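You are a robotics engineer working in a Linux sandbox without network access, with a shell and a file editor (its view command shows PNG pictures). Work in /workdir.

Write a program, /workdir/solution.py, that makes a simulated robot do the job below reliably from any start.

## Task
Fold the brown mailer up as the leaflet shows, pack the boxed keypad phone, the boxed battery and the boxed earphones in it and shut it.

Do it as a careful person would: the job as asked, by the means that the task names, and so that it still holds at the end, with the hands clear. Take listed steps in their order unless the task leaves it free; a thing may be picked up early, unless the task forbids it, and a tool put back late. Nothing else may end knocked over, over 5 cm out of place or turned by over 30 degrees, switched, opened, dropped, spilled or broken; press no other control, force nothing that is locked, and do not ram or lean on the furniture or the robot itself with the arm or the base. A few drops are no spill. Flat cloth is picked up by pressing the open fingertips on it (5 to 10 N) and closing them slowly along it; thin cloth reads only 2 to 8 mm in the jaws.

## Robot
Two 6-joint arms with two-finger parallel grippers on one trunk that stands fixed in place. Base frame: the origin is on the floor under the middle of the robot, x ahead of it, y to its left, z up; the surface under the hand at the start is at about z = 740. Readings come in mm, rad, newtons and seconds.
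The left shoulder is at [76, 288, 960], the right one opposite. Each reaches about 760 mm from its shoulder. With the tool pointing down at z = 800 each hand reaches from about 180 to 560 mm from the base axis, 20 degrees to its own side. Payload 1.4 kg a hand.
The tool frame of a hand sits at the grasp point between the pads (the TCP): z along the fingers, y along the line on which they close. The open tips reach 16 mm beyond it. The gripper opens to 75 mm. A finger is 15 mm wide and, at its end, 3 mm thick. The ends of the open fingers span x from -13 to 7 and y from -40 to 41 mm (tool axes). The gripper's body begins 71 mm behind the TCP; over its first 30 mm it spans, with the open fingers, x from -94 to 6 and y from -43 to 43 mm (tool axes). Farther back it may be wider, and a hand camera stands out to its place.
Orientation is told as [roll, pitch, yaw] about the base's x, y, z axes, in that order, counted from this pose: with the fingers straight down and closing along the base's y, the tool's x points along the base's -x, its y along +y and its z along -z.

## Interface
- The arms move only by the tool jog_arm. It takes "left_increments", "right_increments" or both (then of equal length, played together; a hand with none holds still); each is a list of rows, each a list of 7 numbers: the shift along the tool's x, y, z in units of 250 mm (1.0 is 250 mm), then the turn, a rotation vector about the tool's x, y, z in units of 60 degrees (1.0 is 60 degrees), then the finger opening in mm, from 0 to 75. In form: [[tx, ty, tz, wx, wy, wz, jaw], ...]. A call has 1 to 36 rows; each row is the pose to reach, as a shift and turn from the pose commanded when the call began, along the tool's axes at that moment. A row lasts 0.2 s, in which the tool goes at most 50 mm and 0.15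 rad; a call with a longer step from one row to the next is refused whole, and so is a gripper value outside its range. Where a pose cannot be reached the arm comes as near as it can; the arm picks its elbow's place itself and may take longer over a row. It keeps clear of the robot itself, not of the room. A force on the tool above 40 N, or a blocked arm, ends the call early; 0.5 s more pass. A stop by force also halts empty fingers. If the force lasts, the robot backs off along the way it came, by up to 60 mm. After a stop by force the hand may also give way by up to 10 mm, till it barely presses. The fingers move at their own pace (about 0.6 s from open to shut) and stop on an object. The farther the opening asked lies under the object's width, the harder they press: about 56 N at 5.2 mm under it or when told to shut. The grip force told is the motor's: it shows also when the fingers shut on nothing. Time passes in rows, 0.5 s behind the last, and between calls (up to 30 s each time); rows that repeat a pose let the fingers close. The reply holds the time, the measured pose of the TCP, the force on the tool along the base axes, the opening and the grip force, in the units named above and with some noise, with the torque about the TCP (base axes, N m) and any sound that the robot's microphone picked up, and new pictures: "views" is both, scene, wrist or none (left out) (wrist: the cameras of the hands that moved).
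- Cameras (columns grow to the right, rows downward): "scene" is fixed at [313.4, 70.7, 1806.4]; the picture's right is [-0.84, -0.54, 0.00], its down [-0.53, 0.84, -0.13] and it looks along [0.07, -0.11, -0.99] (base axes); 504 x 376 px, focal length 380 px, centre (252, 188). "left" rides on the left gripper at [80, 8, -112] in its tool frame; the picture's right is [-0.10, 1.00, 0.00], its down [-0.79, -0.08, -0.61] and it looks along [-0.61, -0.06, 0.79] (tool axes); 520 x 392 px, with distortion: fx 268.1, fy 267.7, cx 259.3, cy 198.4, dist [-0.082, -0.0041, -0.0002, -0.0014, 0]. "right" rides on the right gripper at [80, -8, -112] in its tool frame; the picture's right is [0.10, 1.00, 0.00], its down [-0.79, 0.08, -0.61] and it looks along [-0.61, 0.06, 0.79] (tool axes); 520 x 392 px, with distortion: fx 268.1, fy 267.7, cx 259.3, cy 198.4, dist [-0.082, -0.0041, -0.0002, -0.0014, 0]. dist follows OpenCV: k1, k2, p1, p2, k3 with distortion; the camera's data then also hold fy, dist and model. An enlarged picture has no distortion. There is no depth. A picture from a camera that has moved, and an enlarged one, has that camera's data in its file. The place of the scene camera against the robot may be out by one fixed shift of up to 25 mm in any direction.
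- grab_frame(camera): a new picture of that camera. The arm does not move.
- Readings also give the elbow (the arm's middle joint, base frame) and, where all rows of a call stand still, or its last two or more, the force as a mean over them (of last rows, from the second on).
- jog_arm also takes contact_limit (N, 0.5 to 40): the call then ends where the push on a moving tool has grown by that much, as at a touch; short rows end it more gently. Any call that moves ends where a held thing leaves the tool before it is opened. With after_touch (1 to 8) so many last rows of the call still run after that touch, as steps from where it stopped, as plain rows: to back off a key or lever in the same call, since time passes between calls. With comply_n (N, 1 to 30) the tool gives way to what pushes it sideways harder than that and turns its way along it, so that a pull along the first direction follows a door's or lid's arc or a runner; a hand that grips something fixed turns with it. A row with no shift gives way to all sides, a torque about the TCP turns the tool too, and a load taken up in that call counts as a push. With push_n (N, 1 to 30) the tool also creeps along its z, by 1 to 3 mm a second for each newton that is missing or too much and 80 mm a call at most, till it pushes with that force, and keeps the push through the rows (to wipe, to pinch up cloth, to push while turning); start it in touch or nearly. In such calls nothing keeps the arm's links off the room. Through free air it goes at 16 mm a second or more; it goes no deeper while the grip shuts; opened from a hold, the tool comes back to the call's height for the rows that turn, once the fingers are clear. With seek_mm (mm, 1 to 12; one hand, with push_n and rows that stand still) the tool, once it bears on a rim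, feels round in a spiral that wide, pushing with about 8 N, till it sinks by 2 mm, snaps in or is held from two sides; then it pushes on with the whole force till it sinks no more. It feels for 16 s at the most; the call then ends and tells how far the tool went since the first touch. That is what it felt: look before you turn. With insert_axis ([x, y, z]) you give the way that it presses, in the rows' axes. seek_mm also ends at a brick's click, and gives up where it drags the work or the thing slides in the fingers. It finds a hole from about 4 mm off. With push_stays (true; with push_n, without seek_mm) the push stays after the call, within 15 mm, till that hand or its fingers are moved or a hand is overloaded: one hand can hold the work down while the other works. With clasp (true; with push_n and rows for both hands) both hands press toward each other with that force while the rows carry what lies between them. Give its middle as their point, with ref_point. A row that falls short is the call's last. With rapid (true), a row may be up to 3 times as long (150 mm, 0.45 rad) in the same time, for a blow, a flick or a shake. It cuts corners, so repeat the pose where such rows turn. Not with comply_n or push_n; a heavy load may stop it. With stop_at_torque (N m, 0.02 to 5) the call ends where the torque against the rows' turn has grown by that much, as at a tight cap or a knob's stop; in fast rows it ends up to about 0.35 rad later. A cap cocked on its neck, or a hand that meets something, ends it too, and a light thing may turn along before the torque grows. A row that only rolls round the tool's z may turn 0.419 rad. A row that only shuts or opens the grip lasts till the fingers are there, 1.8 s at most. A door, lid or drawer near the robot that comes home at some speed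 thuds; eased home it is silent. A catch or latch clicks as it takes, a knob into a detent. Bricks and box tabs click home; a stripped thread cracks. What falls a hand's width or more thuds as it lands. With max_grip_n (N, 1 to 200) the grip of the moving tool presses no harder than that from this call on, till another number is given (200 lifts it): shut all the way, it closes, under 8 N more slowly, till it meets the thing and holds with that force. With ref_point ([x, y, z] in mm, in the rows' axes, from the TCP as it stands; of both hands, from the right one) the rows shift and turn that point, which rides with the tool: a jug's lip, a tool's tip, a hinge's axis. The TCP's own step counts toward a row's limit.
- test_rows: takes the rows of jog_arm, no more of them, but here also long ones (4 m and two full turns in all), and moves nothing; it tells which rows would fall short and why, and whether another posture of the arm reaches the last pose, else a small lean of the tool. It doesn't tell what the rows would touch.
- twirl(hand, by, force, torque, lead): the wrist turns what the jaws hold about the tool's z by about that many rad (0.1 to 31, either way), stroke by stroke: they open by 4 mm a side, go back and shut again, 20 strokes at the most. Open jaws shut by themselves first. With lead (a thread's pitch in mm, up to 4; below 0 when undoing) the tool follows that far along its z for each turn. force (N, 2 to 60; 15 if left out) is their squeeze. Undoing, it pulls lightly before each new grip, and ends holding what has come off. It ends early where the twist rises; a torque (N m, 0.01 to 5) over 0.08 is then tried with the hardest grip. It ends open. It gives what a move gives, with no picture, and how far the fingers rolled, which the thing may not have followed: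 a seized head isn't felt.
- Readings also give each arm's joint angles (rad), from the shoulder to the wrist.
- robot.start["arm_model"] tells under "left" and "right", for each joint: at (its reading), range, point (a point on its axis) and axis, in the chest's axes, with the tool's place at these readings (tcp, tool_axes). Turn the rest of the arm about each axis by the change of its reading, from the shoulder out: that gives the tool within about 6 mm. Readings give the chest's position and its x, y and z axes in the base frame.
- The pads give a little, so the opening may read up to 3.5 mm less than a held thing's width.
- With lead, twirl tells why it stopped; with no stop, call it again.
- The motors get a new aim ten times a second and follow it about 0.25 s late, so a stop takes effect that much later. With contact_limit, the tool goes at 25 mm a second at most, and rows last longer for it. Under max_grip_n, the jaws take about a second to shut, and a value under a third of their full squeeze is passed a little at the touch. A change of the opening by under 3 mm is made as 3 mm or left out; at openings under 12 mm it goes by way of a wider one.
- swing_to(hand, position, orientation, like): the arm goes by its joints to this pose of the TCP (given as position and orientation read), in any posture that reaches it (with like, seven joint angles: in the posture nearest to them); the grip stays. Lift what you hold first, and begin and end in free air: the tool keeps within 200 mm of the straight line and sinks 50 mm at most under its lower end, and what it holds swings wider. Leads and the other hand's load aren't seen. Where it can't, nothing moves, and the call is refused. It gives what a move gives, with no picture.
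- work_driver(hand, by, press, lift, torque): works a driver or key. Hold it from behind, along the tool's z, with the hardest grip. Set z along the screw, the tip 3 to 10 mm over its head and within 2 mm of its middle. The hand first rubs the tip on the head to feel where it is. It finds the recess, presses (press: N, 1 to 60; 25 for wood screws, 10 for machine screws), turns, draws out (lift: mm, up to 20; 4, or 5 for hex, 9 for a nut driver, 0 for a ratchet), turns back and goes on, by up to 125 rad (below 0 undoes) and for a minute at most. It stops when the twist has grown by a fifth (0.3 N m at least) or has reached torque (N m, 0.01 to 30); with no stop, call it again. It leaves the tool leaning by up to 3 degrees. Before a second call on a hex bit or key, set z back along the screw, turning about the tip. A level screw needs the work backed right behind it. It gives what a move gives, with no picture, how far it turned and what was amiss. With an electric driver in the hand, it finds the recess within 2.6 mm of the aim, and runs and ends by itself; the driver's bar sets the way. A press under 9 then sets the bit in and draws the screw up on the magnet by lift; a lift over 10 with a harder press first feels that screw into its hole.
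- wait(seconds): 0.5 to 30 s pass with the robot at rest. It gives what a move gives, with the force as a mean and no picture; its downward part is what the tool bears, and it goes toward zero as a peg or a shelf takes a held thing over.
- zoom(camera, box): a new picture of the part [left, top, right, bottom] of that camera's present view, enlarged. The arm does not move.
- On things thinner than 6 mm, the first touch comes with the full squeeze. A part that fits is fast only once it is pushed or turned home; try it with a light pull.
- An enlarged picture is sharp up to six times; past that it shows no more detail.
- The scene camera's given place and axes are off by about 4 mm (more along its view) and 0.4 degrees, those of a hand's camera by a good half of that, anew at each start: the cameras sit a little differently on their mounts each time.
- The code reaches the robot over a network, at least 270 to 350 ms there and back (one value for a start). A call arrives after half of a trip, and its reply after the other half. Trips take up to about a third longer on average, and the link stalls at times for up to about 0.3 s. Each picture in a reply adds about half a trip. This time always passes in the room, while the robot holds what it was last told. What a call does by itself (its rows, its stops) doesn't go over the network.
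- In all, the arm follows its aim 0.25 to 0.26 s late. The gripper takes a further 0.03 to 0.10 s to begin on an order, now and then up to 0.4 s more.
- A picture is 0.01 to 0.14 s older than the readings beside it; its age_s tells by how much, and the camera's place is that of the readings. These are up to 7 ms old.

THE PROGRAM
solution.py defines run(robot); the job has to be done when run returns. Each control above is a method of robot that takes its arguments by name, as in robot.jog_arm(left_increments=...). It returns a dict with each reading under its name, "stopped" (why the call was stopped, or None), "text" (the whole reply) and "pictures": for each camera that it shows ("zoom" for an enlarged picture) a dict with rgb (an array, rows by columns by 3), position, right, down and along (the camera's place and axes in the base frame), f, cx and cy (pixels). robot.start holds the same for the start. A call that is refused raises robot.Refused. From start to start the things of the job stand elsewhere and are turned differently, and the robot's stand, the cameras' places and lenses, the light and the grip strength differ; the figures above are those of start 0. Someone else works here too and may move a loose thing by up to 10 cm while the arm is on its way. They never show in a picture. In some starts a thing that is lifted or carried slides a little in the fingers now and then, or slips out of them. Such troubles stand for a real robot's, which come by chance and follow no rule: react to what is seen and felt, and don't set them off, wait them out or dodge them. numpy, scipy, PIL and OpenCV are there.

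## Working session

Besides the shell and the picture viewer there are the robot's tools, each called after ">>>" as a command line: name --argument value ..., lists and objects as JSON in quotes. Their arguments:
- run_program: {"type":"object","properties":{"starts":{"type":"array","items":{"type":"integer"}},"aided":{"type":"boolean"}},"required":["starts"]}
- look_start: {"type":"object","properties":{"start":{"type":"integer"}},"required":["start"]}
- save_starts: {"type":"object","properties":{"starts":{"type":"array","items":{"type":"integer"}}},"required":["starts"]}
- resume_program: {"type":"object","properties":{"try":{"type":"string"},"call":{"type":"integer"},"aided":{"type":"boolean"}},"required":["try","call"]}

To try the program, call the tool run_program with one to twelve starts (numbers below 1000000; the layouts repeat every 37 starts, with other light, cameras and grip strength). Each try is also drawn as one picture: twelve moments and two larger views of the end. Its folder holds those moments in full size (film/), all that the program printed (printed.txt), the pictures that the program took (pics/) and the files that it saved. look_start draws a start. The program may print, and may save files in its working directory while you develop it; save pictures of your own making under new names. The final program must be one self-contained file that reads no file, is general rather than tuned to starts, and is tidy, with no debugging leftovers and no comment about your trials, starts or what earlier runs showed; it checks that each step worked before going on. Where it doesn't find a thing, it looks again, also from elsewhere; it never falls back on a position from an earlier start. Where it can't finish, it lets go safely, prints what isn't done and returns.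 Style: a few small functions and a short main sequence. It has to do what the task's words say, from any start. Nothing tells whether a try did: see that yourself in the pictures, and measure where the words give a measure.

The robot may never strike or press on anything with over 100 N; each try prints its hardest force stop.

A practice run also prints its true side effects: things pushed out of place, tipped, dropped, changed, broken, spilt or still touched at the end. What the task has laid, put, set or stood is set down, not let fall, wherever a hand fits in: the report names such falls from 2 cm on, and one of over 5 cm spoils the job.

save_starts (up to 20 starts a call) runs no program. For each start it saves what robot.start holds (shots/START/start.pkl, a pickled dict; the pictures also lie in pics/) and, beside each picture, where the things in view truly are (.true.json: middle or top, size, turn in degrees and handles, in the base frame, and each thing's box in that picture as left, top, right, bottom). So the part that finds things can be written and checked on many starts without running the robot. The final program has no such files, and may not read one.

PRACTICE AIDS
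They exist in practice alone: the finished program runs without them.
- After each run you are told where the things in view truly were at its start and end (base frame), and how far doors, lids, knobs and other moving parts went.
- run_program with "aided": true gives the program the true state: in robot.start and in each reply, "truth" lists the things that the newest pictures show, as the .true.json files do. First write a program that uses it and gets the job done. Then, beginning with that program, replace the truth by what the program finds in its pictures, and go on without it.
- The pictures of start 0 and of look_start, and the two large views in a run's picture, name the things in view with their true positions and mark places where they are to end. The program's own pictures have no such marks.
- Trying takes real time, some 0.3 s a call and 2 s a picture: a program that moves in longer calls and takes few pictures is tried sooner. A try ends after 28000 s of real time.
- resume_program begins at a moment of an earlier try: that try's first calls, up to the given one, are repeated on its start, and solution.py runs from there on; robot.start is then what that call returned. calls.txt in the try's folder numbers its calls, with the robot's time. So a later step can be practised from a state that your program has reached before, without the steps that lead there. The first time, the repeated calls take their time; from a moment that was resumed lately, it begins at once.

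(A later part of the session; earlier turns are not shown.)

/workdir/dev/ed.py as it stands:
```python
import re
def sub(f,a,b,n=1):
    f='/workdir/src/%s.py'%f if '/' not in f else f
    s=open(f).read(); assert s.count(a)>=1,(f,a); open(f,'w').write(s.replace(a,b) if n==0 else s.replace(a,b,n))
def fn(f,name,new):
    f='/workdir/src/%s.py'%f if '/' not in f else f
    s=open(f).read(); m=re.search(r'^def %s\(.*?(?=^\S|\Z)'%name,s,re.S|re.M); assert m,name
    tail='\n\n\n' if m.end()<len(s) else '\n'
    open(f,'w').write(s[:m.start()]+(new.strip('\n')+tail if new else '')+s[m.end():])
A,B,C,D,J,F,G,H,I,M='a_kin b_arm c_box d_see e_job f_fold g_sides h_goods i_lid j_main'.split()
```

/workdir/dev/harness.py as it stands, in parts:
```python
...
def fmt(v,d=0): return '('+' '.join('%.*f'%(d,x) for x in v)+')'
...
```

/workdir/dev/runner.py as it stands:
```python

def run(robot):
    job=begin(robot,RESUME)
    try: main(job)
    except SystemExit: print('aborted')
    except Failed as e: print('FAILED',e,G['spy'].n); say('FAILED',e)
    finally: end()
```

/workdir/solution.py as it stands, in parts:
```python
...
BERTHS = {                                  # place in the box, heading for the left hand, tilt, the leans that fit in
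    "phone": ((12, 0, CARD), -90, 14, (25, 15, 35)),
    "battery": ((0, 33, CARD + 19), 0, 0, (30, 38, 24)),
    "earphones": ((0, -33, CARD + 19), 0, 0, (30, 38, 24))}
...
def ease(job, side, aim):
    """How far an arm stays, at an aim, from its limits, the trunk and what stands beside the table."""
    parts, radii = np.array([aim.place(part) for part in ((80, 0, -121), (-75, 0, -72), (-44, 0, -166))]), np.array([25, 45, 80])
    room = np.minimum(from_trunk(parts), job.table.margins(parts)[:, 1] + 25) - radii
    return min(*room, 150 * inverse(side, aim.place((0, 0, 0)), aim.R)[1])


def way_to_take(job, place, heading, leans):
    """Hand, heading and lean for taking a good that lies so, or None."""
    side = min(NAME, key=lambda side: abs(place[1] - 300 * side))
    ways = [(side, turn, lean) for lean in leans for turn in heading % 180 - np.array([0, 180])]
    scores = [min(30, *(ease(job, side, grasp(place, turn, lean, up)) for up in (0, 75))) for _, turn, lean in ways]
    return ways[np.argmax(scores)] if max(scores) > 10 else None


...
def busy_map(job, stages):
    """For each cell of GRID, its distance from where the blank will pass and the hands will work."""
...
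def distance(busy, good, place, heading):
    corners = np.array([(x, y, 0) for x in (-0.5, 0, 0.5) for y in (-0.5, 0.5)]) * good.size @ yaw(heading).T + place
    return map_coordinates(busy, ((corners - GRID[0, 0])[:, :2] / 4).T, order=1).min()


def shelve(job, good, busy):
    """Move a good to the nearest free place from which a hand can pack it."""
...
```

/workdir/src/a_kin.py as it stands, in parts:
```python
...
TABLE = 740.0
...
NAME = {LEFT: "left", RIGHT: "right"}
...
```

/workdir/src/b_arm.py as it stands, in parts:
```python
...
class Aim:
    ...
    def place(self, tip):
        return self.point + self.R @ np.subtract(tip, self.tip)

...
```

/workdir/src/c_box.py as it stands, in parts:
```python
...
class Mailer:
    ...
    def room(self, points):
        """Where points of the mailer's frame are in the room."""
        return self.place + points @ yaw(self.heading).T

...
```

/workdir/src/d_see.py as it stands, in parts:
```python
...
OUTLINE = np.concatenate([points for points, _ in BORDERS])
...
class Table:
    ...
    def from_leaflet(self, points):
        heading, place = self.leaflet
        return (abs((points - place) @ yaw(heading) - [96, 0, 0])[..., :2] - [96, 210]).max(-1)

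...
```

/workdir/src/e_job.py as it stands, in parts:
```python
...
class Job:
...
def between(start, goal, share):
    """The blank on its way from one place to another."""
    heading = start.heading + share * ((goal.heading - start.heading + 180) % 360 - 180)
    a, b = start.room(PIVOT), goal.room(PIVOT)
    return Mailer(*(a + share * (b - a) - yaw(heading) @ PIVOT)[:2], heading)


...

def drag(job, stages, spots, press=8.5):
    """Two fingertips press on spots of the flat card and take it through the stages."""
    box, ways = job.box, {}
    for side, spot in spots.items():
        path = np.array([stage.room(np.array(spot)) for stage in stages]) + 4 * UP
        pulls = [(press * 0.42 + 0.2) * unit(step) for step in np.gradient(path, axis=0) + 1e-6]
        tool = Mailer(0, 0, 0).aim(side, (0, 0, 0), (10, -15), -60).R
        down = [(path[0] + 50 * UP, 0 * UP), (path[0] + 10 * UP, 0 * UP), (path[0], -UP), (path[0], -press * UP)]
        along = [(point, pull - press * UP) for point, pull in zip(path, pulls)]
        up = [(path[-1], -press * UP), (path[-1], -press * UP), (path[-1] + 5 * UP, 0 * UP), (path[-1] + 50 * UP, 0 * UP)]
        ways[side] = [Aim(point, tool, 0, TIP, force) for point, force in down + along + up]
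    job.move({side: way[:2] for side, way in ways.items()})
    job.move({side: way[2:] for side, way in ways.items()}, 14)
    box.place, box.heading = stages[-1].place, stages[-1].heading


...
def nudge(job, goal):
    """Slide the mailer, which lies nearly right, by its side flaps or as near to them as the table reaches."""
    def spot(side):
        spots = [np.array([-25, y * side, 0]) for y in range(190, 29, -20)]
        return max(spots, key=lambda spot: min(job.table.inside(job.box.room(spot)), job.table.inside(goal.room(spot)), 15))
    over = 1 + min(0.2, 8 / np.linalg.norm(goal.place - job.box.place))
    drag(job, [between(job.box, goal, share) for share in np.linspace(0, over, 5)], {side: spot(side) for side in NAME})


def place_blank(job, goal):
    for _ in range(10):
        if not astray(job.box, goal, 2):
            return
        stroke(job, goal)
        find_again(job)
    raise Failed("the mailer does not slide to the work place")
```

```bash
cd /workdir/dev; cat > /tmp/e.py <<'E'
from ed import *
sub(J,'def drag(job, stages, spots, press=8.5)','def drag(job, stages, spots, twist=-60, press=8.5)')
sub(J,'(10, -15), -60).R','(10, -15), twist).R')
sub(J,'{side: spot(side) for side in NAME})','{side: spot(side) for side in NAME}, -80)')
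E
PYTHONPATH=. python /tmp/e.py; cd ..; cat > dev/x31.py <<'E'
import json
def main(job):
    for k in eval(o.get('ks','range(37)')):
        T=fake_goods(job,k); b=job.box; m=T['mailer']; b.place=np.r_[m['centre'][:2],TABLE]; b.heading=(m['yaw']+270)%360-180
        if k==3: job.table.leaflet=(6,np.array([700,-30,740.]))
        log=[]; t=job.table
        stages=[between(b,job.flat,s) for s in np.linspace(0,1,13)]
        busy=busy_map(job,stages)
        def take(job,good,side,heading,lean): log.append('take %s%d/%d'%('LR'[side<0],heading,lean)); return heading
        def set_down(job,good,side,way,final): log.append('->%s'%fmt(final.point[:2])); return True
        _d.take=take; _d.set_down=set_down; job.move=lambda *a,**k:None
        dn=draw_near
        def draw(job,g): 
            side = min(NAME, key=lambda side: abs(g.place[1] - 300 * side)); A=[]
            job.move=lambda w,*a,**k:A.extend(w[side]); dn(job,g); log.append('DRAW %s e%.0f'%(fmt(g.place[:2]),min(ease(job,side,a) for a in A[1:-1]))); job.move=lambda *a,**k:None
        _d.draw_near=draw
        try:
            for g in job.goods*4:
                if distance(busy,g,g.place,g.heading)<8: log.append('|'+g.name[0]+fmt(g.place[:2])); shelve(job,g,busy)
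            for g in job.goods:
                for _ in range(4):
                    if way_to_take(job,g.place,g.heading,BERTHS[g.name][3]) is None: log.append('|late '+g.name[0]+fmt(g.place[:2])); shelve(job,g,busy_map(job,[job.near]))
        except Failed as e: log.append('FAIL '+str(e))
        S=[]
        def drag(job,st,sp): S.append('%.0f'%min(t.from_leaflet(s.room(OUTLINE)).min() for s in st)+'/%.0f'%max(np.linalg.norm(s.room(sp[q])[:2]-[60,300*q]) for s in st for q in NAME)); b.place,b.heading=st[-1].place,st[-1].heading
        _d.drag=drag; _d.find_again=lambda j:None
        l0=t.from_leaflet(b.room(OUTLINE)).min()
        try: place_blank(job,job.flat)
        except Failed as e: S.append('FAIL '+str(e))
        print(k,fmt(job.flat.place[:2]),'leaf %.0f'%l0,S,*log,flush=True)
        _d.draw_near=dn
E
(./dry x31 "ks=range(0,19)" > /tmp/p1.txt 2>&1 &); ./dry x31 "ks=range(19,37)" > /tmp/p2.txt 2>&1; sleep 15; cat /tmp/p1.txt /tmp/p2.txt | cut -c1-260
```

```text
0 (400 -10) leaf 58 ['31/464', '48/494', '73/449'] |p(357 338) take L-62/0 ->(360 365) |e(305 -235) take R-24/0 ->(340 -350)
1 (400 20) leaf 70 ['32/468', '28/398'] |b(425 -171) take R-40/15 ->(460 -305) |e(296 -182) take R12/0 ->(340 -320)
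2 (360 20) leaf 9 ['6/443', '3/463', '3/360'] |late e(254 -331) take R8/-28 ->(260 -335)
3 (400 18) leaf 141 ['69/464', '23/467', '-3/398'] |p(340 376) take L57/15 ->(340 410) |b(298 -237) take R-3/0 ->(340 -320) |e(544 -175) take R-64/15 ->(540 -305)
4 (325 20) leaf 57 ['7/449', '9/454', '-1/379'] |p(386 368) take L-7/15 ->(380 410) |b(284 -298) take R-64/15 ->(300 -335) |e(416 -293) take R92/15 ->(420 -305)
5 (390 8) leaf 99 ['3/395'] |p(289 370) take L-56/15 ->(320 395) |b(356 -301) take R-72/15 ->(360 -320) |e(270 -254) take R86/15 ->(260 -335)
6 (395 18) leaf 60 ['-4/473'] |b(288 -248) take R72/15 ->(340 -320) |e(431 -211) take R69/15 ->(440 -320) |late p(283 392) take L17/-15 ->(320 410)
7 (400 20) leaf 128 ['49/363'] |p(426 388) take L98/15 ->(420 410) |b(370 -238) take R-9/15 ->(380 -320) |e(557 -141) DRAW (502 -212) e65 |e(502 -212) take R109/15 ->(500 -305)
8 (400 5) leaf 90 ['89/440'] |p(662 327) DRAW (572 322) e60 |b(402 -280) take R17/15 ->(400 -335) |p(572 322) take L-50/15 ->(580 395)
9 (400 2) leaf 165 ['105/465', '48/463', '30/393'] |p(486 363) take L77/15 ->(480 395) |b(366 -229) take R-14/15 ->(360 -335)
10 (400 5) leaf 23 ['23/394'] |p(359 304) take L-42/15 ->(360 395)
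11 (400 20) leaf 127 ['94/436', '80/477', '71/398'] |p(504 367) take L-35/15 ->(500 410) |b(416 -261) take R79/15 ->(420 -320) |late e(632 -224) take R127/-28 ->(560 -320)
12 (400 20) leaf 20 ['20/401'] |p(392 409) take L-31/15 ->(400 410) |b(447 -202) take R6/15 ->(460 -305)
13 (400 11) leaf 130 ['38/403'] |p(477 375) take L84/15 ->(480 410) |e(544 -226) take R91/15 ->(440 -335)
14 (400 -5) leaf 33 ['32/449'] |p(370 388) take L108/15 ->(380 395) |b(566 -305) take R0/15 ->(560 -335) |e(605 -218) DRAW (528 -264) e91 |e(528 -264) take R90/15 ->(460 -335)
15 (400 -5) leaf 105 ['48/439', '21/474', '5/392'] |p(298 322) take L80/15 ->(320 380) |b(301 -325) take R-66/15 ->(340 -350) |e(445 -323) take R-9/15 ->(440 -350)
16 (385 5) leaf 29 ['3/406'] |p(452 376) take L75/15 ->(460 395) |b(343 -290) take R-64/15 ->(340 -335) |e(459 -213) take R16/15 ->(460 -320)
17 (400 -10) leaf 2 ['2/448'] |p(332 307) take L-65/15 ->(320 365) |b(231 -201) DRAW (309 -245) e41 |b(309 -245) take R95/15 ->(260 -350)
18 (400 2) leaf 52 ['52/457'] |p(435 355) take L96/15 ->(440 395) |b(427 -272) take R80/15 ->(420 -335)
rows 0 aims 0
19 (424 -2) leaf 129 ['109/487', '115/424'] |b(544 -319) take R-55/15 ->(540 -335) |late e(699 -279) DRAW (610 -290) e83 |late e(610 -290) DRAW (520 -302) e82
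20 (400 20) leaf 19 ['19/485', '33/450'] |p(294 328) take L110/15 ->(320 410) |b(263 -208) take R63/0 ->(280 -335)
21 (400 20) leaf 33 ['22/448', '39/429'] |p(354 382) take L-57/15 ->(360 410) |b(586 -216) take R-38/25 ->(620 -245)
22 (380 -10) leaf 86 ['54/474', '2/447'] |p(347 306) take L-50/15 ->(340 365)
23 (435 -93) leaf 112 ['112/495', '122/494', '137/486'] |p(713 -169) DRAW (646 -229) e35 |p(646 -229) take R-18/35 ->(560 -440) |late b(143 -497) take R-4/-28 ->(240 -470)
24 (335 20) leaf 18 ['1/338'] |p(407 358) take L-51/15 ->(400 410) |b(344 -275) take R-46/15 ->(340 -320)
25 (455 -148) leaf 80 ['80/606', '147/556'] |p(667 -74) DRAW (628 -155) e76 |p(628 -155) take R-38/42 ->(620 -215) |p(620 -215) take R0/25 ->(620 -215) |p(620 -215) take R0/25 ->(620 -215) |late b(143 -520) take R-139/15 ->(260 -485)
26 (400 2) leaf 13 ['13/375'] |p(380 378) take L-12/15 ->(380 395) |b(430 -277) take R-48/15 ->(440 -335) |late e(615 -252) DRAW (529 -280) e74
27 (442 -114) leaf 105 ['96/548', '129/499'] |p(625 -26) take R44/42 ->(440 -545) |e(226 -310) take R-33/-28 ->(300 -530)
28 (400 20) leaf 110 ['45/461'] |b(350 -181) take R91/15 ->(520 -305)
29 (400 8) leaf 122 ['33/386'] |p(584 281) DRAW (497 304) e129 |e(507 -222) take R70/15 ->(500 -320) |p(497 304) take L95/15 ->(500 395)
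30 (400 -10) leaf 125 ['125/386'] |p(569 327) take L-49/15 ->(560 380)
31 (400 11) leaf 84 ['83/474'] |p(383 388) take L117/15 ->(380 395)
32 (400 20) leaf 74 ['74/463', '83/435'] |p(367 417) take L48/15 ->(360 410) |e(594 -212) take R-43/25 ->(620 -245)
33 (400 20) leaf 77 ['35/471'] |b(660 -146) take R35/42 ->(640 -215)
34 (340 20) leaf 93 ['3/426'] |b(212 -262) take R-58/-28 ->(260 -335) |e(372 -238) take R110/15 ->(400 -305) |late p(284 423) take L21/-15 ->(320 425)
35 (395 2) leaf 41 ['4/389'] |p(321 362) take L105/15 ->(320 380) |b(526 -316) take R-74/15 ->(520 -320)
36 (400 20) leaf 87 ['68/448'] |b(447 -255) take R17/15 ->(460 -305) |e(293 -211) take R91/15 ->(340 -320)
rows 0 aims 0
```

```bash
cd /workdir; ls; cat mk; wc -l src/*.py dev/harness.py dev/full.py dev/runner.py; cat dev/full.py
```

```text
__pycache__
dev
dry
mk
pics
runs
shots
solution.py
src
start0
#!/bin/bash
# ./mk x1 : build solution.py from an experiment
cd /workdir; cat src/*.py dev/harness.py dev/$1.py dev/runner.py > solution.py; python -m py_compile solution.py
   85 src/a_kin.py
  160 src/b_arm.py
   72 src/c_box.py
  364 src/d_see.py
  196 src/e_job.py
  262 src/f_fold.py
  143 src/g_sides.py
  201 src/h_goods.py
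   87 src/i_lid.py
   70 src/j_main.py
   71 dev/harness.py
   12 dev/full.py
    7 dev/runner.py
 1730 total

def main(job):
    for n,(name,*step) in enumerate(STEPS):
        if FIRST<=n<=LAST:
            say('##',n,name)
            if not achieve(job,*step):
                withdraw(job); raise Failed(name)
            checkpoint('s%d'%n)
    print('DONE')
FIRST,LAST=0,99
RESUME=None
LIMIT=5400
```

```bash
cd /workdir; cat src/h_goods.py src/j_main.py
```

```text
# ---------------------------------------------------------------- the goods

PAD = (0, 0, 9)                                              # the part of the pads that holds a good
LIFT = 32
BERTHS = {                                  # place in the box, heading for the left hand, tilt, the leans that fit in
    "phone": ((12, 0, CARD), -90, 14, (25, 15, 35)),
    "battery": ((0, 33, CARD + 19), 0, 0, (30, 38, 24)),
    "earphones": ((0, -33, CARD + 19), 0, 0, (30, 38, 24))}


def grasp(place, heading, lean, up=0, jaw=0, down=0):
    """The aim that holds a good across its width, leaning along its length."""
    return Mailer(*place[:2], heading).aim(LEFT, (0, 0, place[2] - TABLE + 11 + up), (lean, 0), 0, jaw, (0, 0, -down), PAD)


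def ease(job, side, aim):
    """How far an arm stays, at an aim, from its limits, the trunk and what stands beside the table."""
    parts, radii = np.array([aim.place(part) for part in ((80, 0, -121), (-75, 0, -72), (-44, 0, -166))]), np.array([25, 45, 80])
    room = np.minimum(from_trunk(parts), job.table.margins(parts)[:, 1] + 25) - radii
    return min(*room, 150 * inverse(side, aim.place((0, 0, 0)), aim.R)[1])


def way_to_take(job, place, heading, leans):
    """Hand, heading and lean for taking a good that lies so, or None."""
    side = min(NAME, key=lambda side: abs(place[1] - 300 * side))
    ways = [(side, turn, lean) for lean in leans for turn in heading % 180 - np.array([0, 180])]
    scores = [min(30, *(ease(job, side, grasp(place, turn, lean, up)) for up in (0, 75))) for _, turn, lean in ways]
    return ways[np.argmax(scores)] if max(scores) > 10 else None


def seen_in(job, good, views, height=0):
    for view in views:
        job.sight.adopt(job.sight.gather(), view)
        if good.spot(view, job.table, height):
            return True
    return False


SEARCH = [((270, 330, 160), (0, 0), 0), ((400, 230, 230), (5, 10), 20), ((480, 300, 230), (25, -5), 0), ((290, 240, 230), (-15, 5), 40)]


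def seek(job, good):
    """Look for a good on the table, from more and more places."""
    for posture in SEARCH:
        views = job.views({side: [Mailer(0, 0, 0).aim(side, *posture, jaw=75)] for side in NAME})
        halves = (job.overview(job.table.middle + yaw(job.table.heading) @ [-110, 260 * side, 0], 330) for side in sorted(NAME, reverse=good.size[0] > 100))
        if seen_in(job, good, halves) or seen_in(job, good, views):
            return True
    return False


def draw_near(job, good):
    """Press a fingertip on a good that no hand can take, and slide it to where one can."""
    side = min(NAME, key=lambda side: abs(good.place[1] - 300 * side))
    way = unit(job.near.place + [20, 310 * side, 0] - good.place)

    def finger(posture, shift, up, press=0):
        aim = Mailer(0, 0, 0).aim(side, (0, 0, 0), posture[:2], posture[2])
        return replace(aim, point=good.place + shift * way + (good.size[2] + 1 + up) * UP, force=press * (0.45 * way * (shift > 0) - UP))

    def merit(posture):
        return min(35, *(ease(job, side, finger(posture, *at)) for at in product((0, 90), (0, 60)))) - np.abs(posture) @ [0.1, 0.1, 0.02]
    best = max(product((-25, -10, 10, 25, 35, 45), (-25, -10, 10, 25), (0, -45, -90, 45, 85)), key=merit)
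    job.move({side: [parked(side), finger(best, 0, 60), finger(best, 0, 10)]})
    job.move({side: [finger(best, *at) for at in ((0, 0, 1), (0, 0, 11), (5, 0, 11), (90, 0, 11), (90, 3), (90, 60))]}, 12)
    job.move({side: [parked(side)]})
    good.place = good.place + 90 * way


def take(job, good, side, heading, lean):
    """Look at a good from just above it, and lift it. Gives the heading at which it is held, or None."""
    meant, jaw = good.place, min(good.size[1] + 24, 75)
    halfway = grasp((meant + [330, 330 * side, TABLE]) / 2, heading / 2, lean / 2, 110, jaw)
    job.move({side: [replace(parked(side), jaw=jaw)]})
    found = seen_in(job, good, job.views({side: [halfway, grasp(meant, heading, lean, 75, jaw)]}))
    turn = (good.heading - heading + 90) % 180 - 90; note('hover %s %s %.0f %s' % (good.name, fmt(good.place), good.heading, found))
    if found and np.linalg.norm(good.place - meant) < 25 and abs(turn) < 15:
        heading += turn
        job.move({side: [grasp(good.place, heading, lean, up, jaw) for up in (40, 15, 0, 0)] + [grasp(good.place, heading, lean)] * 4}, 20); note('grip', side)
        if abs(job.arms[side].width - good.size[1] + 2) < 5:
            if job.arms.move({side: [grasp(good.place, heading, lean, LIFT)]}, 20, carrying=True):
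                return heading
    if not found:
        good.place = None
    job.move({side: shifted(job, side, replace(job.arms[side].aim, jaw=75), (0, 0, 0), (0, 0, 0), (0, 0, 70)) + [parked(side)]})


def set_down(job, good, side, way, final):
    """Carry a good along the way and let go of it once it rests at the final aim.
    Where the way is barred, the good goes back to where it lay. True if it has arrived."""
    def lower(way, end):
        return (job.arms.move({side: way + shifted(job, side, end, (0, 0, 25))}, 35, carrying=True) and
                job.arms.move({side: shifted(job, side, end, (0, 0, 4)) + [end] * 2}, 8, carrying=True))
    arm = job.arms[side]
    back = [*way[::-1], arm.aim], shifted(job, side, arm.aim, (0, 0, -LIFT))[0]
    arrived = lower(way, final); note('down', side)
    if not arrived and arm.width > 20:
        nearest = np.argmin([np.linalg.norm(aim.point - arm.aim.point) for aim in back[0]])
        lower(back[0][nearest:], back[1])
    held = arm.width > 20
    opened = replace(arm.aim, jaw=good.size[1] + 9 if held else 0, force=np.zeros(3))
    job.move({side: [opened] * 4 + shifted(job, side, opened, (0, 0, 75 if held else 20))}, 20)
    return arrived and held


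def busy_map(job, stages):
    """For each cell of GRID, its distance from where the blank will pass and the hands will work."""
    free = np.ones(GRID.shape[:2], np.uint8)
    for box in stages:
        x, y, _ = np.moveaxis(np.clip((GRID - box.place) @ yaw(box.heading) + 300.5, 0, 599).astype(int), -1, 0)
        free[PATTERN[y, x] >= 0] = 0
    x, y, _ = np.moveaxis((GRID - stages[-1].place) @ yaw(stages[-1].heading), -1, 0)
    free[(x > -160) & (y < 330) & ((y > -280) & (x < 140) | (y > -150) & (x < 290))] = 0
    return 4 * cv2.distanceTransform(free, cv2.DIST_L2, 5)


def distance(busy, good, place, heading):
    corners = np.array([(x, y, 0) for x in (-0.5, 0, 0.5) for y in (-0.5, 0.5)]) * good.size @ yaw(heading).T + place
    return map_coordinates(busy, ((corners - GRID[0, 0])[:, :2] / 4).T, order=1).min()


def shelve(job, good, busy):
    """Move a good to the nearest free place from which a hand can pack it."""
    way = way_to_take(job, good.place, good.heading, (15, 25, 0, 35, -15, 42, -28))
    if way is None:
        return draw_near(job, good)
    side, heading, lean = way
    others = [other.place for other in job.goods if other is not good and other.place is not None] + [job.box.place]
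    places = [np.array([x, y * side, TABLE]) for x in range(240, 641, 20) for y in range(215, 621, 15)]
    options = [(min(distance(busy, good, place, turn), 25) * 20 - np.linalg.norm(place - good.place) / 2 - abs(turn) / 4, n, turn)
               for n, place in enumerate(places) for turn in (0, -45 * side, -90 * side)
               if job.table.inside(place) > 25 + good.size[0] / 2 and np.linalg.norm(others - place, axis=1).min() > 60 + good.size[0] / 2]
    for _, n, turn in sorted(options, reverse=True):
        if min(ease(job, side, grasp(places[n], turn, lean, up)) for up in (0, 75)) > 15 and way_to_take(job, places[n], turn, BERTHS[good.name][3]):
            heading = take(job, good, side, heading, lean)
            if heading is not None:
                over = [grasp((good.place + places[n]) / 2, (heading + turn) / 2, lean, LIFT), grasp(places[n], turn, lean, LIFT)]
                held = set_down(job, good, side, over, grasp(places[n], turn, lean, down=1))
                good.place, good.heading = places[n] if held else None, turn
                job.move({side: [parked(side)]})
            return
    raise Failed("there is no room for the %s" % good.name)


def clear_goods(job, stages):
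    """Move the goods out of the way of the blank, which is to pass through the stages."""
    busy = busy_map(job, stages)
    for good in job.goods:
        seek(job, good)
    for good in job.goods * 4:
        if (good.place is not None or seek(job, good)) and distance(busy, good, good.place, good.heading) < 8:
            shelve(job, good, busy)


def lay_in(job, good, side, heading, lean):
    """Take a good and lay it in its berth."""
    (x, y, z), turn, tilt, _ = BERTHS[good.name]
    box = job.box

    def over(y, z, down=0):
        aim = grasp(box.room(np.array([x, y, z])), box.heading + turn * side, lean, down=down)
        return replace(aim, R=rot(yaw(box.heading) @ np.radians([0, -tilt, 0])) @ aim.R)
    heading = take(job, good, side, heading, lean)
    if heading is not None:
        beside = over(250 * side, 90)
        turning = grasp((good.place + beside.point) / 2 * [1, 1, 0] + TABLE * UP, (heading + box.heading + turn * side) / 2, lean, 70)
        good.place = None
        if set_down(job, good, side, [turning, beside, over(y, 90)], over(y, z + 0.45 * tilt, 1)):
            job.move({side: [over(y, 105)]})
        job.move({side: [over(250 * side, 105)]})


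def packed(job, good):
    """Whether a good is seen to lie inside the box."""
    box, top = job.box, BERTHS[good.name][0][2] + good.size[2]
    inside = box.room(np.array([(x, y, top) for x in range(-54, 55, 2) for y in range(-88, 89, 2)]))
    for side in NAME:
        view = job.views({side: [box.aim(side, (-25, 75, 150), (12, -12), -20, 75)], -side: [aside(job, -side)]})[0]
        job.move({side: [aside(job, side)]})
        job.sight.adopt(job.sight.gather(), view)
        share = 4 * np.nansum(view.sample(np.float32(good.coloured(*view.tints())), inside)) / np.prod(good.size[:2]); note('share %.2f' % share)
        if share > 0.28:
            return True
    return False


def pack(job, number):
    good = job.goods[number]
    if good.place is None:
        survey(job, {})
        if packed(job, good):
            return True
        if not seek(job, good):
            raise Failed("the %s is not to be found" % good.name)
    way = way_to_take(job, good.place, good.heading, BERTHS[good.name][3])
    if way is None:
        return shelve(job, good, busy_map(job, [job.box]))
    survey(job, {})
    lay_in(job, good, *way)


# ---------------------------------------------------------------- the job

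def lay_out(job):
    """Move the goods aside and slide the blank in front of the robot."""
    job.move({side: [parked(side)] for side in NAME})
    job.find_table(View(job.robot.grab_frame(camera="scene")["pictures"]["scene"]))
    clear_goods(job, [between(job.box, job.flat, share) for share in np.linspace(0, 1, 13)])
    place_blank(job, job.flat)
    return True


def withdraw(job):
    """Wherever the hands are, open them, draw them out along their fingers and park them."""
    for side in NAME:
        arm = job.arms[side]
        opened = replace(arm.here(), jaw=min(arm.width + 25, 75) if arm.width > 0.8 else 0)
        y, limit = opened.point[1] * side, job.near.place[1] * side + 215
        out = replace(opened, point=opened.point + 130 * unit([0, -opened.R[1, 2], 0.2 - opened.R[2, 2]]))
        out.point[1] = side * min(out.point[1] * side, max(y, limit))
        wide = replace(out, point=np.array([min(out.point[0], 400), limit * side, TABLE + 170]))
        job.arms.move({side: [arm.here()] * 2 + [opened] * 4}, max_grip_n=200)
        for aim in (out, wide, parked(side)):
            job.arms.move({side: [aim]}, 25)


def achieve(job, step, *details):
    """Take a step, again and again, till it finds its work done. After trouble, back off and find the mailer anew."""
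    troubled = False
    for _ in range(8):
        try:
            if troubled:
                withdraw(job)
                find_again(job)
                troubled = False
            if step(job, *details):
                return True
        except Exception as trouble:
            print("Trouble:", trouble); note('TROUBLE %s' % why(trouble), LEFT, RIGHT)
            troubled = True
    return False


STEPS = [
    ("finding the mailer", calibrate),
    ("laying it out", lay_out),
    ("raising the back wall", raise_wall, BACK),
    ("raising the front wall", raise_wall, FRONT),
    ("folding the left ears", fold_ears, LEFT),
    ("folding the right ears", fold_ears, RIGHT),
    ("folding the left wall", fold_side, LEFT),
    ("folding the right wall", fold_side, RIGHT),
    ("packing the phone", pack, 0),
    ("packing the battery", pack, 1),
    ("packing the earphones", pack, 2),
    ("folding the tuck flap", fold_tuck),
    ("folding the left wing", fold_wing, LEFT),
    ("folding the right wing", fold_wing, RIGHT),
    ("shutting the lid", shut)]


def run(robot):
    job = Job(robot)
    for number, (_, *step) in enumerate(STEPS):
        if not achieve(job, *step):
            withdraw(job)
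            print("Not done:", ", ".join(name for name, *_ in STEPS[number:]))
            return
    print("The mailer is packed and shut.")
```

```bash
cd /workdir; cat src/a_kin.py src/b_arm.py src/c_box.py
```

```text
"""Fold a flat mailer into a box, pack three boxed goods in it and shut it."""
import re
from dataclasses import dataclass, replace
from itertools import product

import cv2
import numpy as np
from scipy.ndimage import map_coordinates
from scipy.spatial.transform import Rotation

TABLE = 740.0
LEFT, RIGHT = 1, -1
NAME = {LEFT: "left", RIGHT: "right"}
UP = np.array([0.0, 0.0, 1.0])


class Failed(Exception):
    """A step did not work and cannot be put right."""


def unit(v):
    return np.asarray(v, float) / np.linalg.norm(v)


def rot(vector):
    return Rotation.from_rotvec(vector).as_matrix()


def rotvec(matrix):
    return Rotation.from_matrix(matrix).as_rotvec()


def yaw(degrees):
    return rot(UP * np.radians(degrees))


def sincos(degrees):
    return np.sin(np.radians(degrees)), np.cos(np.radians(degrees))


def axes(aim, lens):
    """Tool axes: fingers along `aim`, the hand's camera on the side of `lens`."""
    z = unit(aim)
    y = unit(np.cross(z, lens))
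    return np.c_[np.cross(y, z), y, z]


# ---------------------------------------------------------------- arm kinematics

LOW = np.array([-2.583, -1.536, 0.035, -1.536, 0.035, -2.059])
HIGH = np.array([3.019, 2.059, 3.054, 1.536, 3.107, 2.059])
STIFFNESS = np.array([80, 80, 80, 10, 10, 10]) * 1e3        # N mm per rad


def forward(side, q):
    """Tool place, tool axes, and a point on and the direction of each joint's axis."""
    points = np.array([[60, 300, 919], [80, 300, 960], [80, 300, 1224], [20, 300, 1469],
                       [20, 300, 1543], [20, 300, 1543], [64, 133.7, 1543]]) * [1, side, 1]
    hinges = np.array([[0, 0, -side], [0, 1, 0], [0, 1, 0], [0, 1, 0], [-side, 0, 0], [0, 1, 0.0]])
    R, p = np.eye(3), np.zeros(3)
    for i, turn in enumerate(rot(hinges * q[:, None])):
        place = R @ points[i] + p
        hinges[i] = R @ hinges[i]
        R = R @ turn
        p, points[i] = place - R @ points[i], place
    return R @ points[6] + p, R @ [[1, 0, 0], [0, 0, -side], [0, side, 0]], points[:6], hinges


def inverse(side, p, R):
    """Joint angles for a tool pose, and how far (rad) they stay from the arm's limits."""
    wrist = p - R @ [44, 0, 166.3] - [60, 300 * side, 960]
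    bearing = np.arctan2(wrist[1], wrist[0])
    x, _, z = (rot(-bearing * UP) @ R).T
    pitch = (np.arctan2(z[0], z[2]) + 0.5) % (2 * np.pi) - 0.5
    q5 = np.arccos(np.clip(-side * z[1], -1, 1))
    x = rot([side * q5, 0, 0]) @ rot([0, -pitch, 0]) @ x
    out = np.hypot(*wrist[:2]) - 20 - 74 * np.sin(pitch)
    rise = wrist[2] - 74 * np.cos(pitch)
    stretch = (out ** 2 + rise ** 2 - 264 ** 2 - 252.24 ** 2) / (2 * 264 * 252.24)
    bend = np.arccos(np.clip(stretch, -1, 1))
    q2 = np.arctan2(out, rise) - np.arctan2(252.24 * np.sin(bend), 264 + 252.24 * np.cos(bend))
    q3 = bend + np.arctan2(60, 245)
    q = np.array([-side * bearing, q2, q3, pitch - q2 - q3, q5, np.arctan2(-x[2], x[0])])
    return q, min(*(q - LOW), *(HIGH - q), 2 * (0.97 - stretch))


# ---------------------------------------------------------------- moving the arms

TIP = (1.0, 0.0, 16.0)                                       # between the fingertips, tool axes
CORNERS = np.array([(80, 0, -121), (-80, 32, -72), (-80, -32, -72), (-44, 0, -166)])     # camera, body and wrist of a hand


@dataclass
class Aim:
    """The tool's point `tip` is at `point` and presses there with `force` and `torque`."""
    point: np.ndarray
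    R: np.ndarray
    jaw: float
    tip: tuple = TIP
    force: np.ndarray = (0.0, 0.0, 0.0)
    torque: np.ndarray = (0.0, 0.0, 0.0)

    def place(self, tip):
        return self.point + self.R @ np.subtract(tip, self.tip)

    def toward(self, other, share):
        start = self.place(other.tip)
        return replace(other, point=start + share * (other.point - start),
                       R=rot(share * rotvec(other.R @ self.R.T)) @ self.R,
                       force=self.force + share * np.subtract(other.force, self.force),
                       torque=self.torque + share * np.subtract(other.torque, self.torque))


def from_trunk(points):
    """How far points of the room stay from the robot's stand."""
    x, y, z = points.T
    return np.linalg.norm(np.maximum([x - 163, abs(y) - 440, z - 875], 0), axis=0)


def within_reach(side, aim):
    """The aim, its fingers tipped away from the shoulder as far as the arm needs to reach it."""
    axis = unit(np.cross(aim.R[:, 2], aim.point - [60, 300 * side, 960]))
    for tilt in np.radians(range(0, 25, 2)):
        tipped = replace(aim, R=rot(tilt * axis) @ aim.R)
        if inverse(side, tipped.place((0, 0, 0)), tipped.R)[1] > 0.07:
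            return tipped
    return aim


class Arm:
    """One arm. `error` holds its joints' offsets (6), a shift (3) and its camera's seat (6)."""

    def __init__(self, side, reply):
        self.side, self.name, self.error = side, NAME[side], np.zeros(15)
        self.aim, self.extra = None, np.zeros(3)
        self.read(reply, True)

    def read(self, reply, halted=False):
        R = Rotation.from_euler("xyz", reply[self.name + "_orientation"]).as_matrix() * [-1, 1, -1]
        pose = np.array(reply[self.name + "_position"], float), R
        self.q = inverse(self.side, *pose)[0]
        self.width, self.squeeze = reply[self.name + "_grip_width"], reply[self.name + "_grip_force"]
        if halted:
            self.command, self.aim = pose, self.here()

    def pose(self):
        p, R, _, _ = forward(self.side, self.q + self.error[:6])
        return p + self.error[6:9], R

    def here(self):
        p, R = self.pose()
        return Aim(p + R @ TIP, R, self.aim.jaw if self.aim else 75)

    def tip(self):
        p, R = self.pose()
        return p + R @ self.aim.tip

    def force(self):
        """What the tip presses with, from how far the soft joints lag their command."""
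        p, R, points, hinges = forward(self.side, self.q + self.error[:6])
        weight = 1 / np.array([350, 600, 600, 80, 60, 60])
        levers = np.cross(hinges, p + R @ self.aim.tip - points)
        torque = STIFFNESS * (inverse(self.side, *self.command)[0] - self.q)
        return np.linalg.lstsq(levers * weight[:, None], torque * weight, rcond=None)[0]

    def force_for(self, shift):
        """The force that would shift the tip by this much."""
        p, R, points, hinges = forward(self.side, self.q + self.error[:6])
        levers = np.cross(hinges, p + R @ self.aim.tip - points)
        return np.linalg.solve(levers.T / STIFFNESS @ levers, shift)

    def joints_for(self, aim):
        """The joint command under which the soft arm settles at the aim, tipped as far as it must be to clear the stand."""
        aim = within_reach(self.side, replace(aim, point=aim.point - self.error[6:9]))
        for _ in range(16):
            q, _ = inverse(self.side, aim.place((0, 0, 0)), aim.R)
            p, R, points, hinges = forward(self.side, q)
            load = np.cross(hinges, p + R @ aim.tip - points) @ aim.force + hinges @ aim.torque
            q = np.clip(q - self.error[:6] + load / STIFFNESS, LOW + 0.01, HIGH - 0.01)
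            p, R, _, _ = forward(self.side, q)
            if from_trunk(p + CORNERS @ R.T).min() > 34:
                break
            aim = replace(aim, R=rot(np.radians([0, 1, 0])) @ aim.R)
        return q


def gap(a, b, shift, turn):
    """How many steps of the given sizes lie between two poses."""
    return int(np.ceil(max(np.linalg.norm(a[0] - b[0]) / shift, np.linalg.norm(rotvec(a[1] @ b[1].T)) / turn, 1)))


class Arms:
    def __init__(self, robot):
        self.robot, self.reply, self.clicks = robot, robot.start, 0
        self.arm = {side: Arm(side, robot.start) for side in NAME}

    def __getitem__(self, side):
        return self.arm[side]

    def rows(self, ways, step):
        """Tool pose, jaw width and number of the aim ahead, row by row; the hands reach their n-th aims together."""
        rows = {side: [(*self[side].command, 0, 0)] for side in ways}
        for n in range(max(map(len, ways.values()))):
            legs = {side: (self[side].aim, way[min(n, len(way) - 1)]) for side, way in ways.items()}
            parts = max(max(gap((a.place(b.tip), a.R), (b.point, b.R), step, 0.125),
                            int(np.ceil(np.linalg.norm(np.subtract(a.force, b.force)) / 2.5))) for a, b in legs.values())
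            for share in np.arange(1, parts + 1) / parts:
                ends = {side: forward(side, self[side].joints_for(a.toward(b, share)))[:2] for side, (a, b) in legs.items()}
                count = max(gap(rows[side][-1], ends[side], 48, 0.145) for side in ways)
                for side, (p, R) in ends.items():
                    p0, R0, _, _ = rows[side][-1]
                    rows[side] += [(p0 + (p - p0) * k, rot(rotvec(R @ R0.T) * k) @ R0, legs[side][1].jaw, n)
                                   for k in np.arange(1, count + 1) / count]
            for side in ways:
                self[side].aim = legs[side][1]
        return {side: path[1:] for side, path in rows.items()}

    def move(self, ways, step=40, views="none", carrying=False, **options):
        """Move the hands through lists of aims, `step` mm a row. False if the move was stopped.
        Card that yields between the fingers is no reason to stop, unless something is being carried."""
        rows = self.rows(ways, step)
        lead = next(iter(rows.values()))
        for first in range(0, len(lead), 36):
            increments = {}
            for side, path in rows.items():
                p0, R0 = self[side].command
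                increments[NAME[side] + "_increments"] = [np.r_[R0.T @ (p - p0) / 250, rotvec(R0.T @ R) / np.radians(60), jaw].tolist()
                                                          for p, R, jaw, _ in path[first:first + 36]]
            self.reply = self.robot.jog_arm(views=views if first + 36 >= len(lead) else "none", **increments, **options)
            for side, path in rows.items():
                self[side].command = path[:first + 36][-1][:2]
            stopped, short = self.reply["stopped"], "out of reach" in self.reply["text"]
            self.clicks += str(self.reply.get("heard")).count("click")
            aims = {side: [self[side].aim] for side in NAME}
            for side in NAME:
                self[side].read(self.reply, stopped or short and side in ways)
            yielded = re.search(r"row (\d+).*left the tool", stopped or "")
            if yielded and not carrying:
                n = lead[min(first + int(yielded[1]), len(lead)) - 1][3]
                holding = {side: way for side, way in aims.items() if side not in ways}
                return ((not holding or self.move(holding, step)) and
                        self.move({side: way[min(n, len(way) - 1):] for side, way in ways.items()}, step, views, **options))
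            if stopped or short:
                return False
        return True


# ---------------------------------------------------------------- the mailer
# Its frame: origin under the middle of the floor, x toward the lid, y to the left.
# A panel is (name, side); its points are given as they lie in the flat blank, for the left side.

CARD = 3.0
CREASES = {                                 # name: (parent, a point of the crease, way to the free edge)
    "front": ("floor", (-59, 0), (-1, 0)), "back": ("floor", (59, 0), (1, 0)),
    "lid": ("back", (122.1, 0), (1, 0)), "tuck": ("lid", (236.6, 0), (1, 0)),
    "front ear": ("front", (0, 95), (0, 1)), "back ear": ("back", (0, 95), (0, 1)),
    "outer": ("floor", (0, 98.2), (0, 1)), "rim": ("outer", (0, 161.3), (0, 1)),
    "inner": ("rim", (0, 168.1), (0, 1)), "wing": ("lid", (0, 87), (0, 1))}
MIDDLE = {                                  # left halves of the outlines
    "floor": [(-59, 98.2), (59, 98.2)],
    "front": [(-111, 0.1), (-114, 8), (-122, 11), (-122, 95), (-59, 95)],
    "back": [(59, 95), (122.1, 95)],
    "lid": [(122.1, 87.8), (236.6, 87.8)],
    "tuck": [(236.6, 82.3), (272, 82.3), (283, 79), (290, 73), (293, 64)]}
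SIDED = {
    "front ear": [(-62, 95), (-119.5, 95), (-119, 122.7), (-104, 149.5), (-62, 149.5)],
    "back ear": [(62, 95), (62, 149.5), (104, 149.5), (119, 122.7), (119.5, 95)],
    "outer": [(-60.5, 98.2), (-60.5, 161.3), (60.5, 161.3), (60.5, 98.2)],
    "rim": [(-56.4, 161.3), (-56.4, 168.1), (56.4, 168.1), (56.4, 161.3)],
    "inner": [(-56.2, 168.1), (-53.5, 229), (-43, 229), (-41, 231), (-21, 231), (-19, 229),
              (19, 229), (21, 231), (41, 231), (43, 229), (53.5, 229), (56.2, 168.1)],
    "wing": [(123, 87), (125, 95), (131, 106), (145, 122.3), (158.5, 132.3), (172.6, 140.7), (211, 140.7), (229.7, 87)]}
OUTLINES = {(name, 0): np.array(half + [(x, -y) for x, y in half[::-1]]) for name, half in MIDDLE.items()}
OUTLINES.update({(name, side): np.array(points)[::side] * [1, side] for name, points in SIDED.items() for side in NAME})


class Mailer:
    """Where the mailer stands and how far (degrees) each crease is folded."""

    def __init__(self, x, y, heading):
        self.place, self.heading = np.array([x, y, TABLE]), heading
        self.angle = {panel: 0.0 for panel in OUTLINES if panel[0] != "floor"}

    def folded(self, angles):
        """The mailer as it would be with some creases at other angles."""
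        other = Mailer(*self.place[:2], self.heading)
        other.angle = {**self.angle, **angles}
        return other

    def room(self, points):
        """Where points of the mailer's frame are in the room."""
        return self.place + points @ yaw(self.heading).T

    def frame(self, name, side=0):
        """Turn and shift that take a panel from the flat blank to its place in the mailer's frame."""
        if name == "floor":
            return np.eye(3), np.zeros(3)
        parent, (x, y), (dx, dy) = CREASES[name]
        side *= name in SIDED
        R, p = self.frame(parent, side)
        pivot = np.array([x, y * side, CARD / 2])
        turn = rot(np.radians(self.angle[name, side]) * np.array([dy * side, -dx, 0.0]))
        return R @ turn, p + R @ (pivot - turn @ pivot)

    def aim(self, side, point, lean=(0, 0), twist=0, jaw=0, force=(0, 0, 0), tip=TIP, on="floor", roll=0):
        """An aim for a hand, told as for the left one. Point and force ride on the panel `on`;
        the hand is twisted about the upright, its fingers lean toward x and y, and it rolls about y (degrees)."""
        mirror, world = np.array([1, side, 1]), yaw(self.heading)
        R, p = self.frame(on, side)
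        tool = rot(np.radians([0, roll, 0])) @ rot(np.radians([lean[1] * side, -lean[0], 0])) @ yaw(twist * side) * [-1, 1, -1]
        return Aim(self.place + world @ (R @ (point * mirror) + p), world @ tool, jaw,
                   tuple(tip * mirror), world @ R @ (force * mirror))

    def local(self, side, point, on="floor"):
        """A point of the room in the terms of `aim`."""
        R, p = self.frame(on, side)
        return R.T @ (yaw(-self.heading) @ (point - self.place) - p) * [1, side, 1]
```

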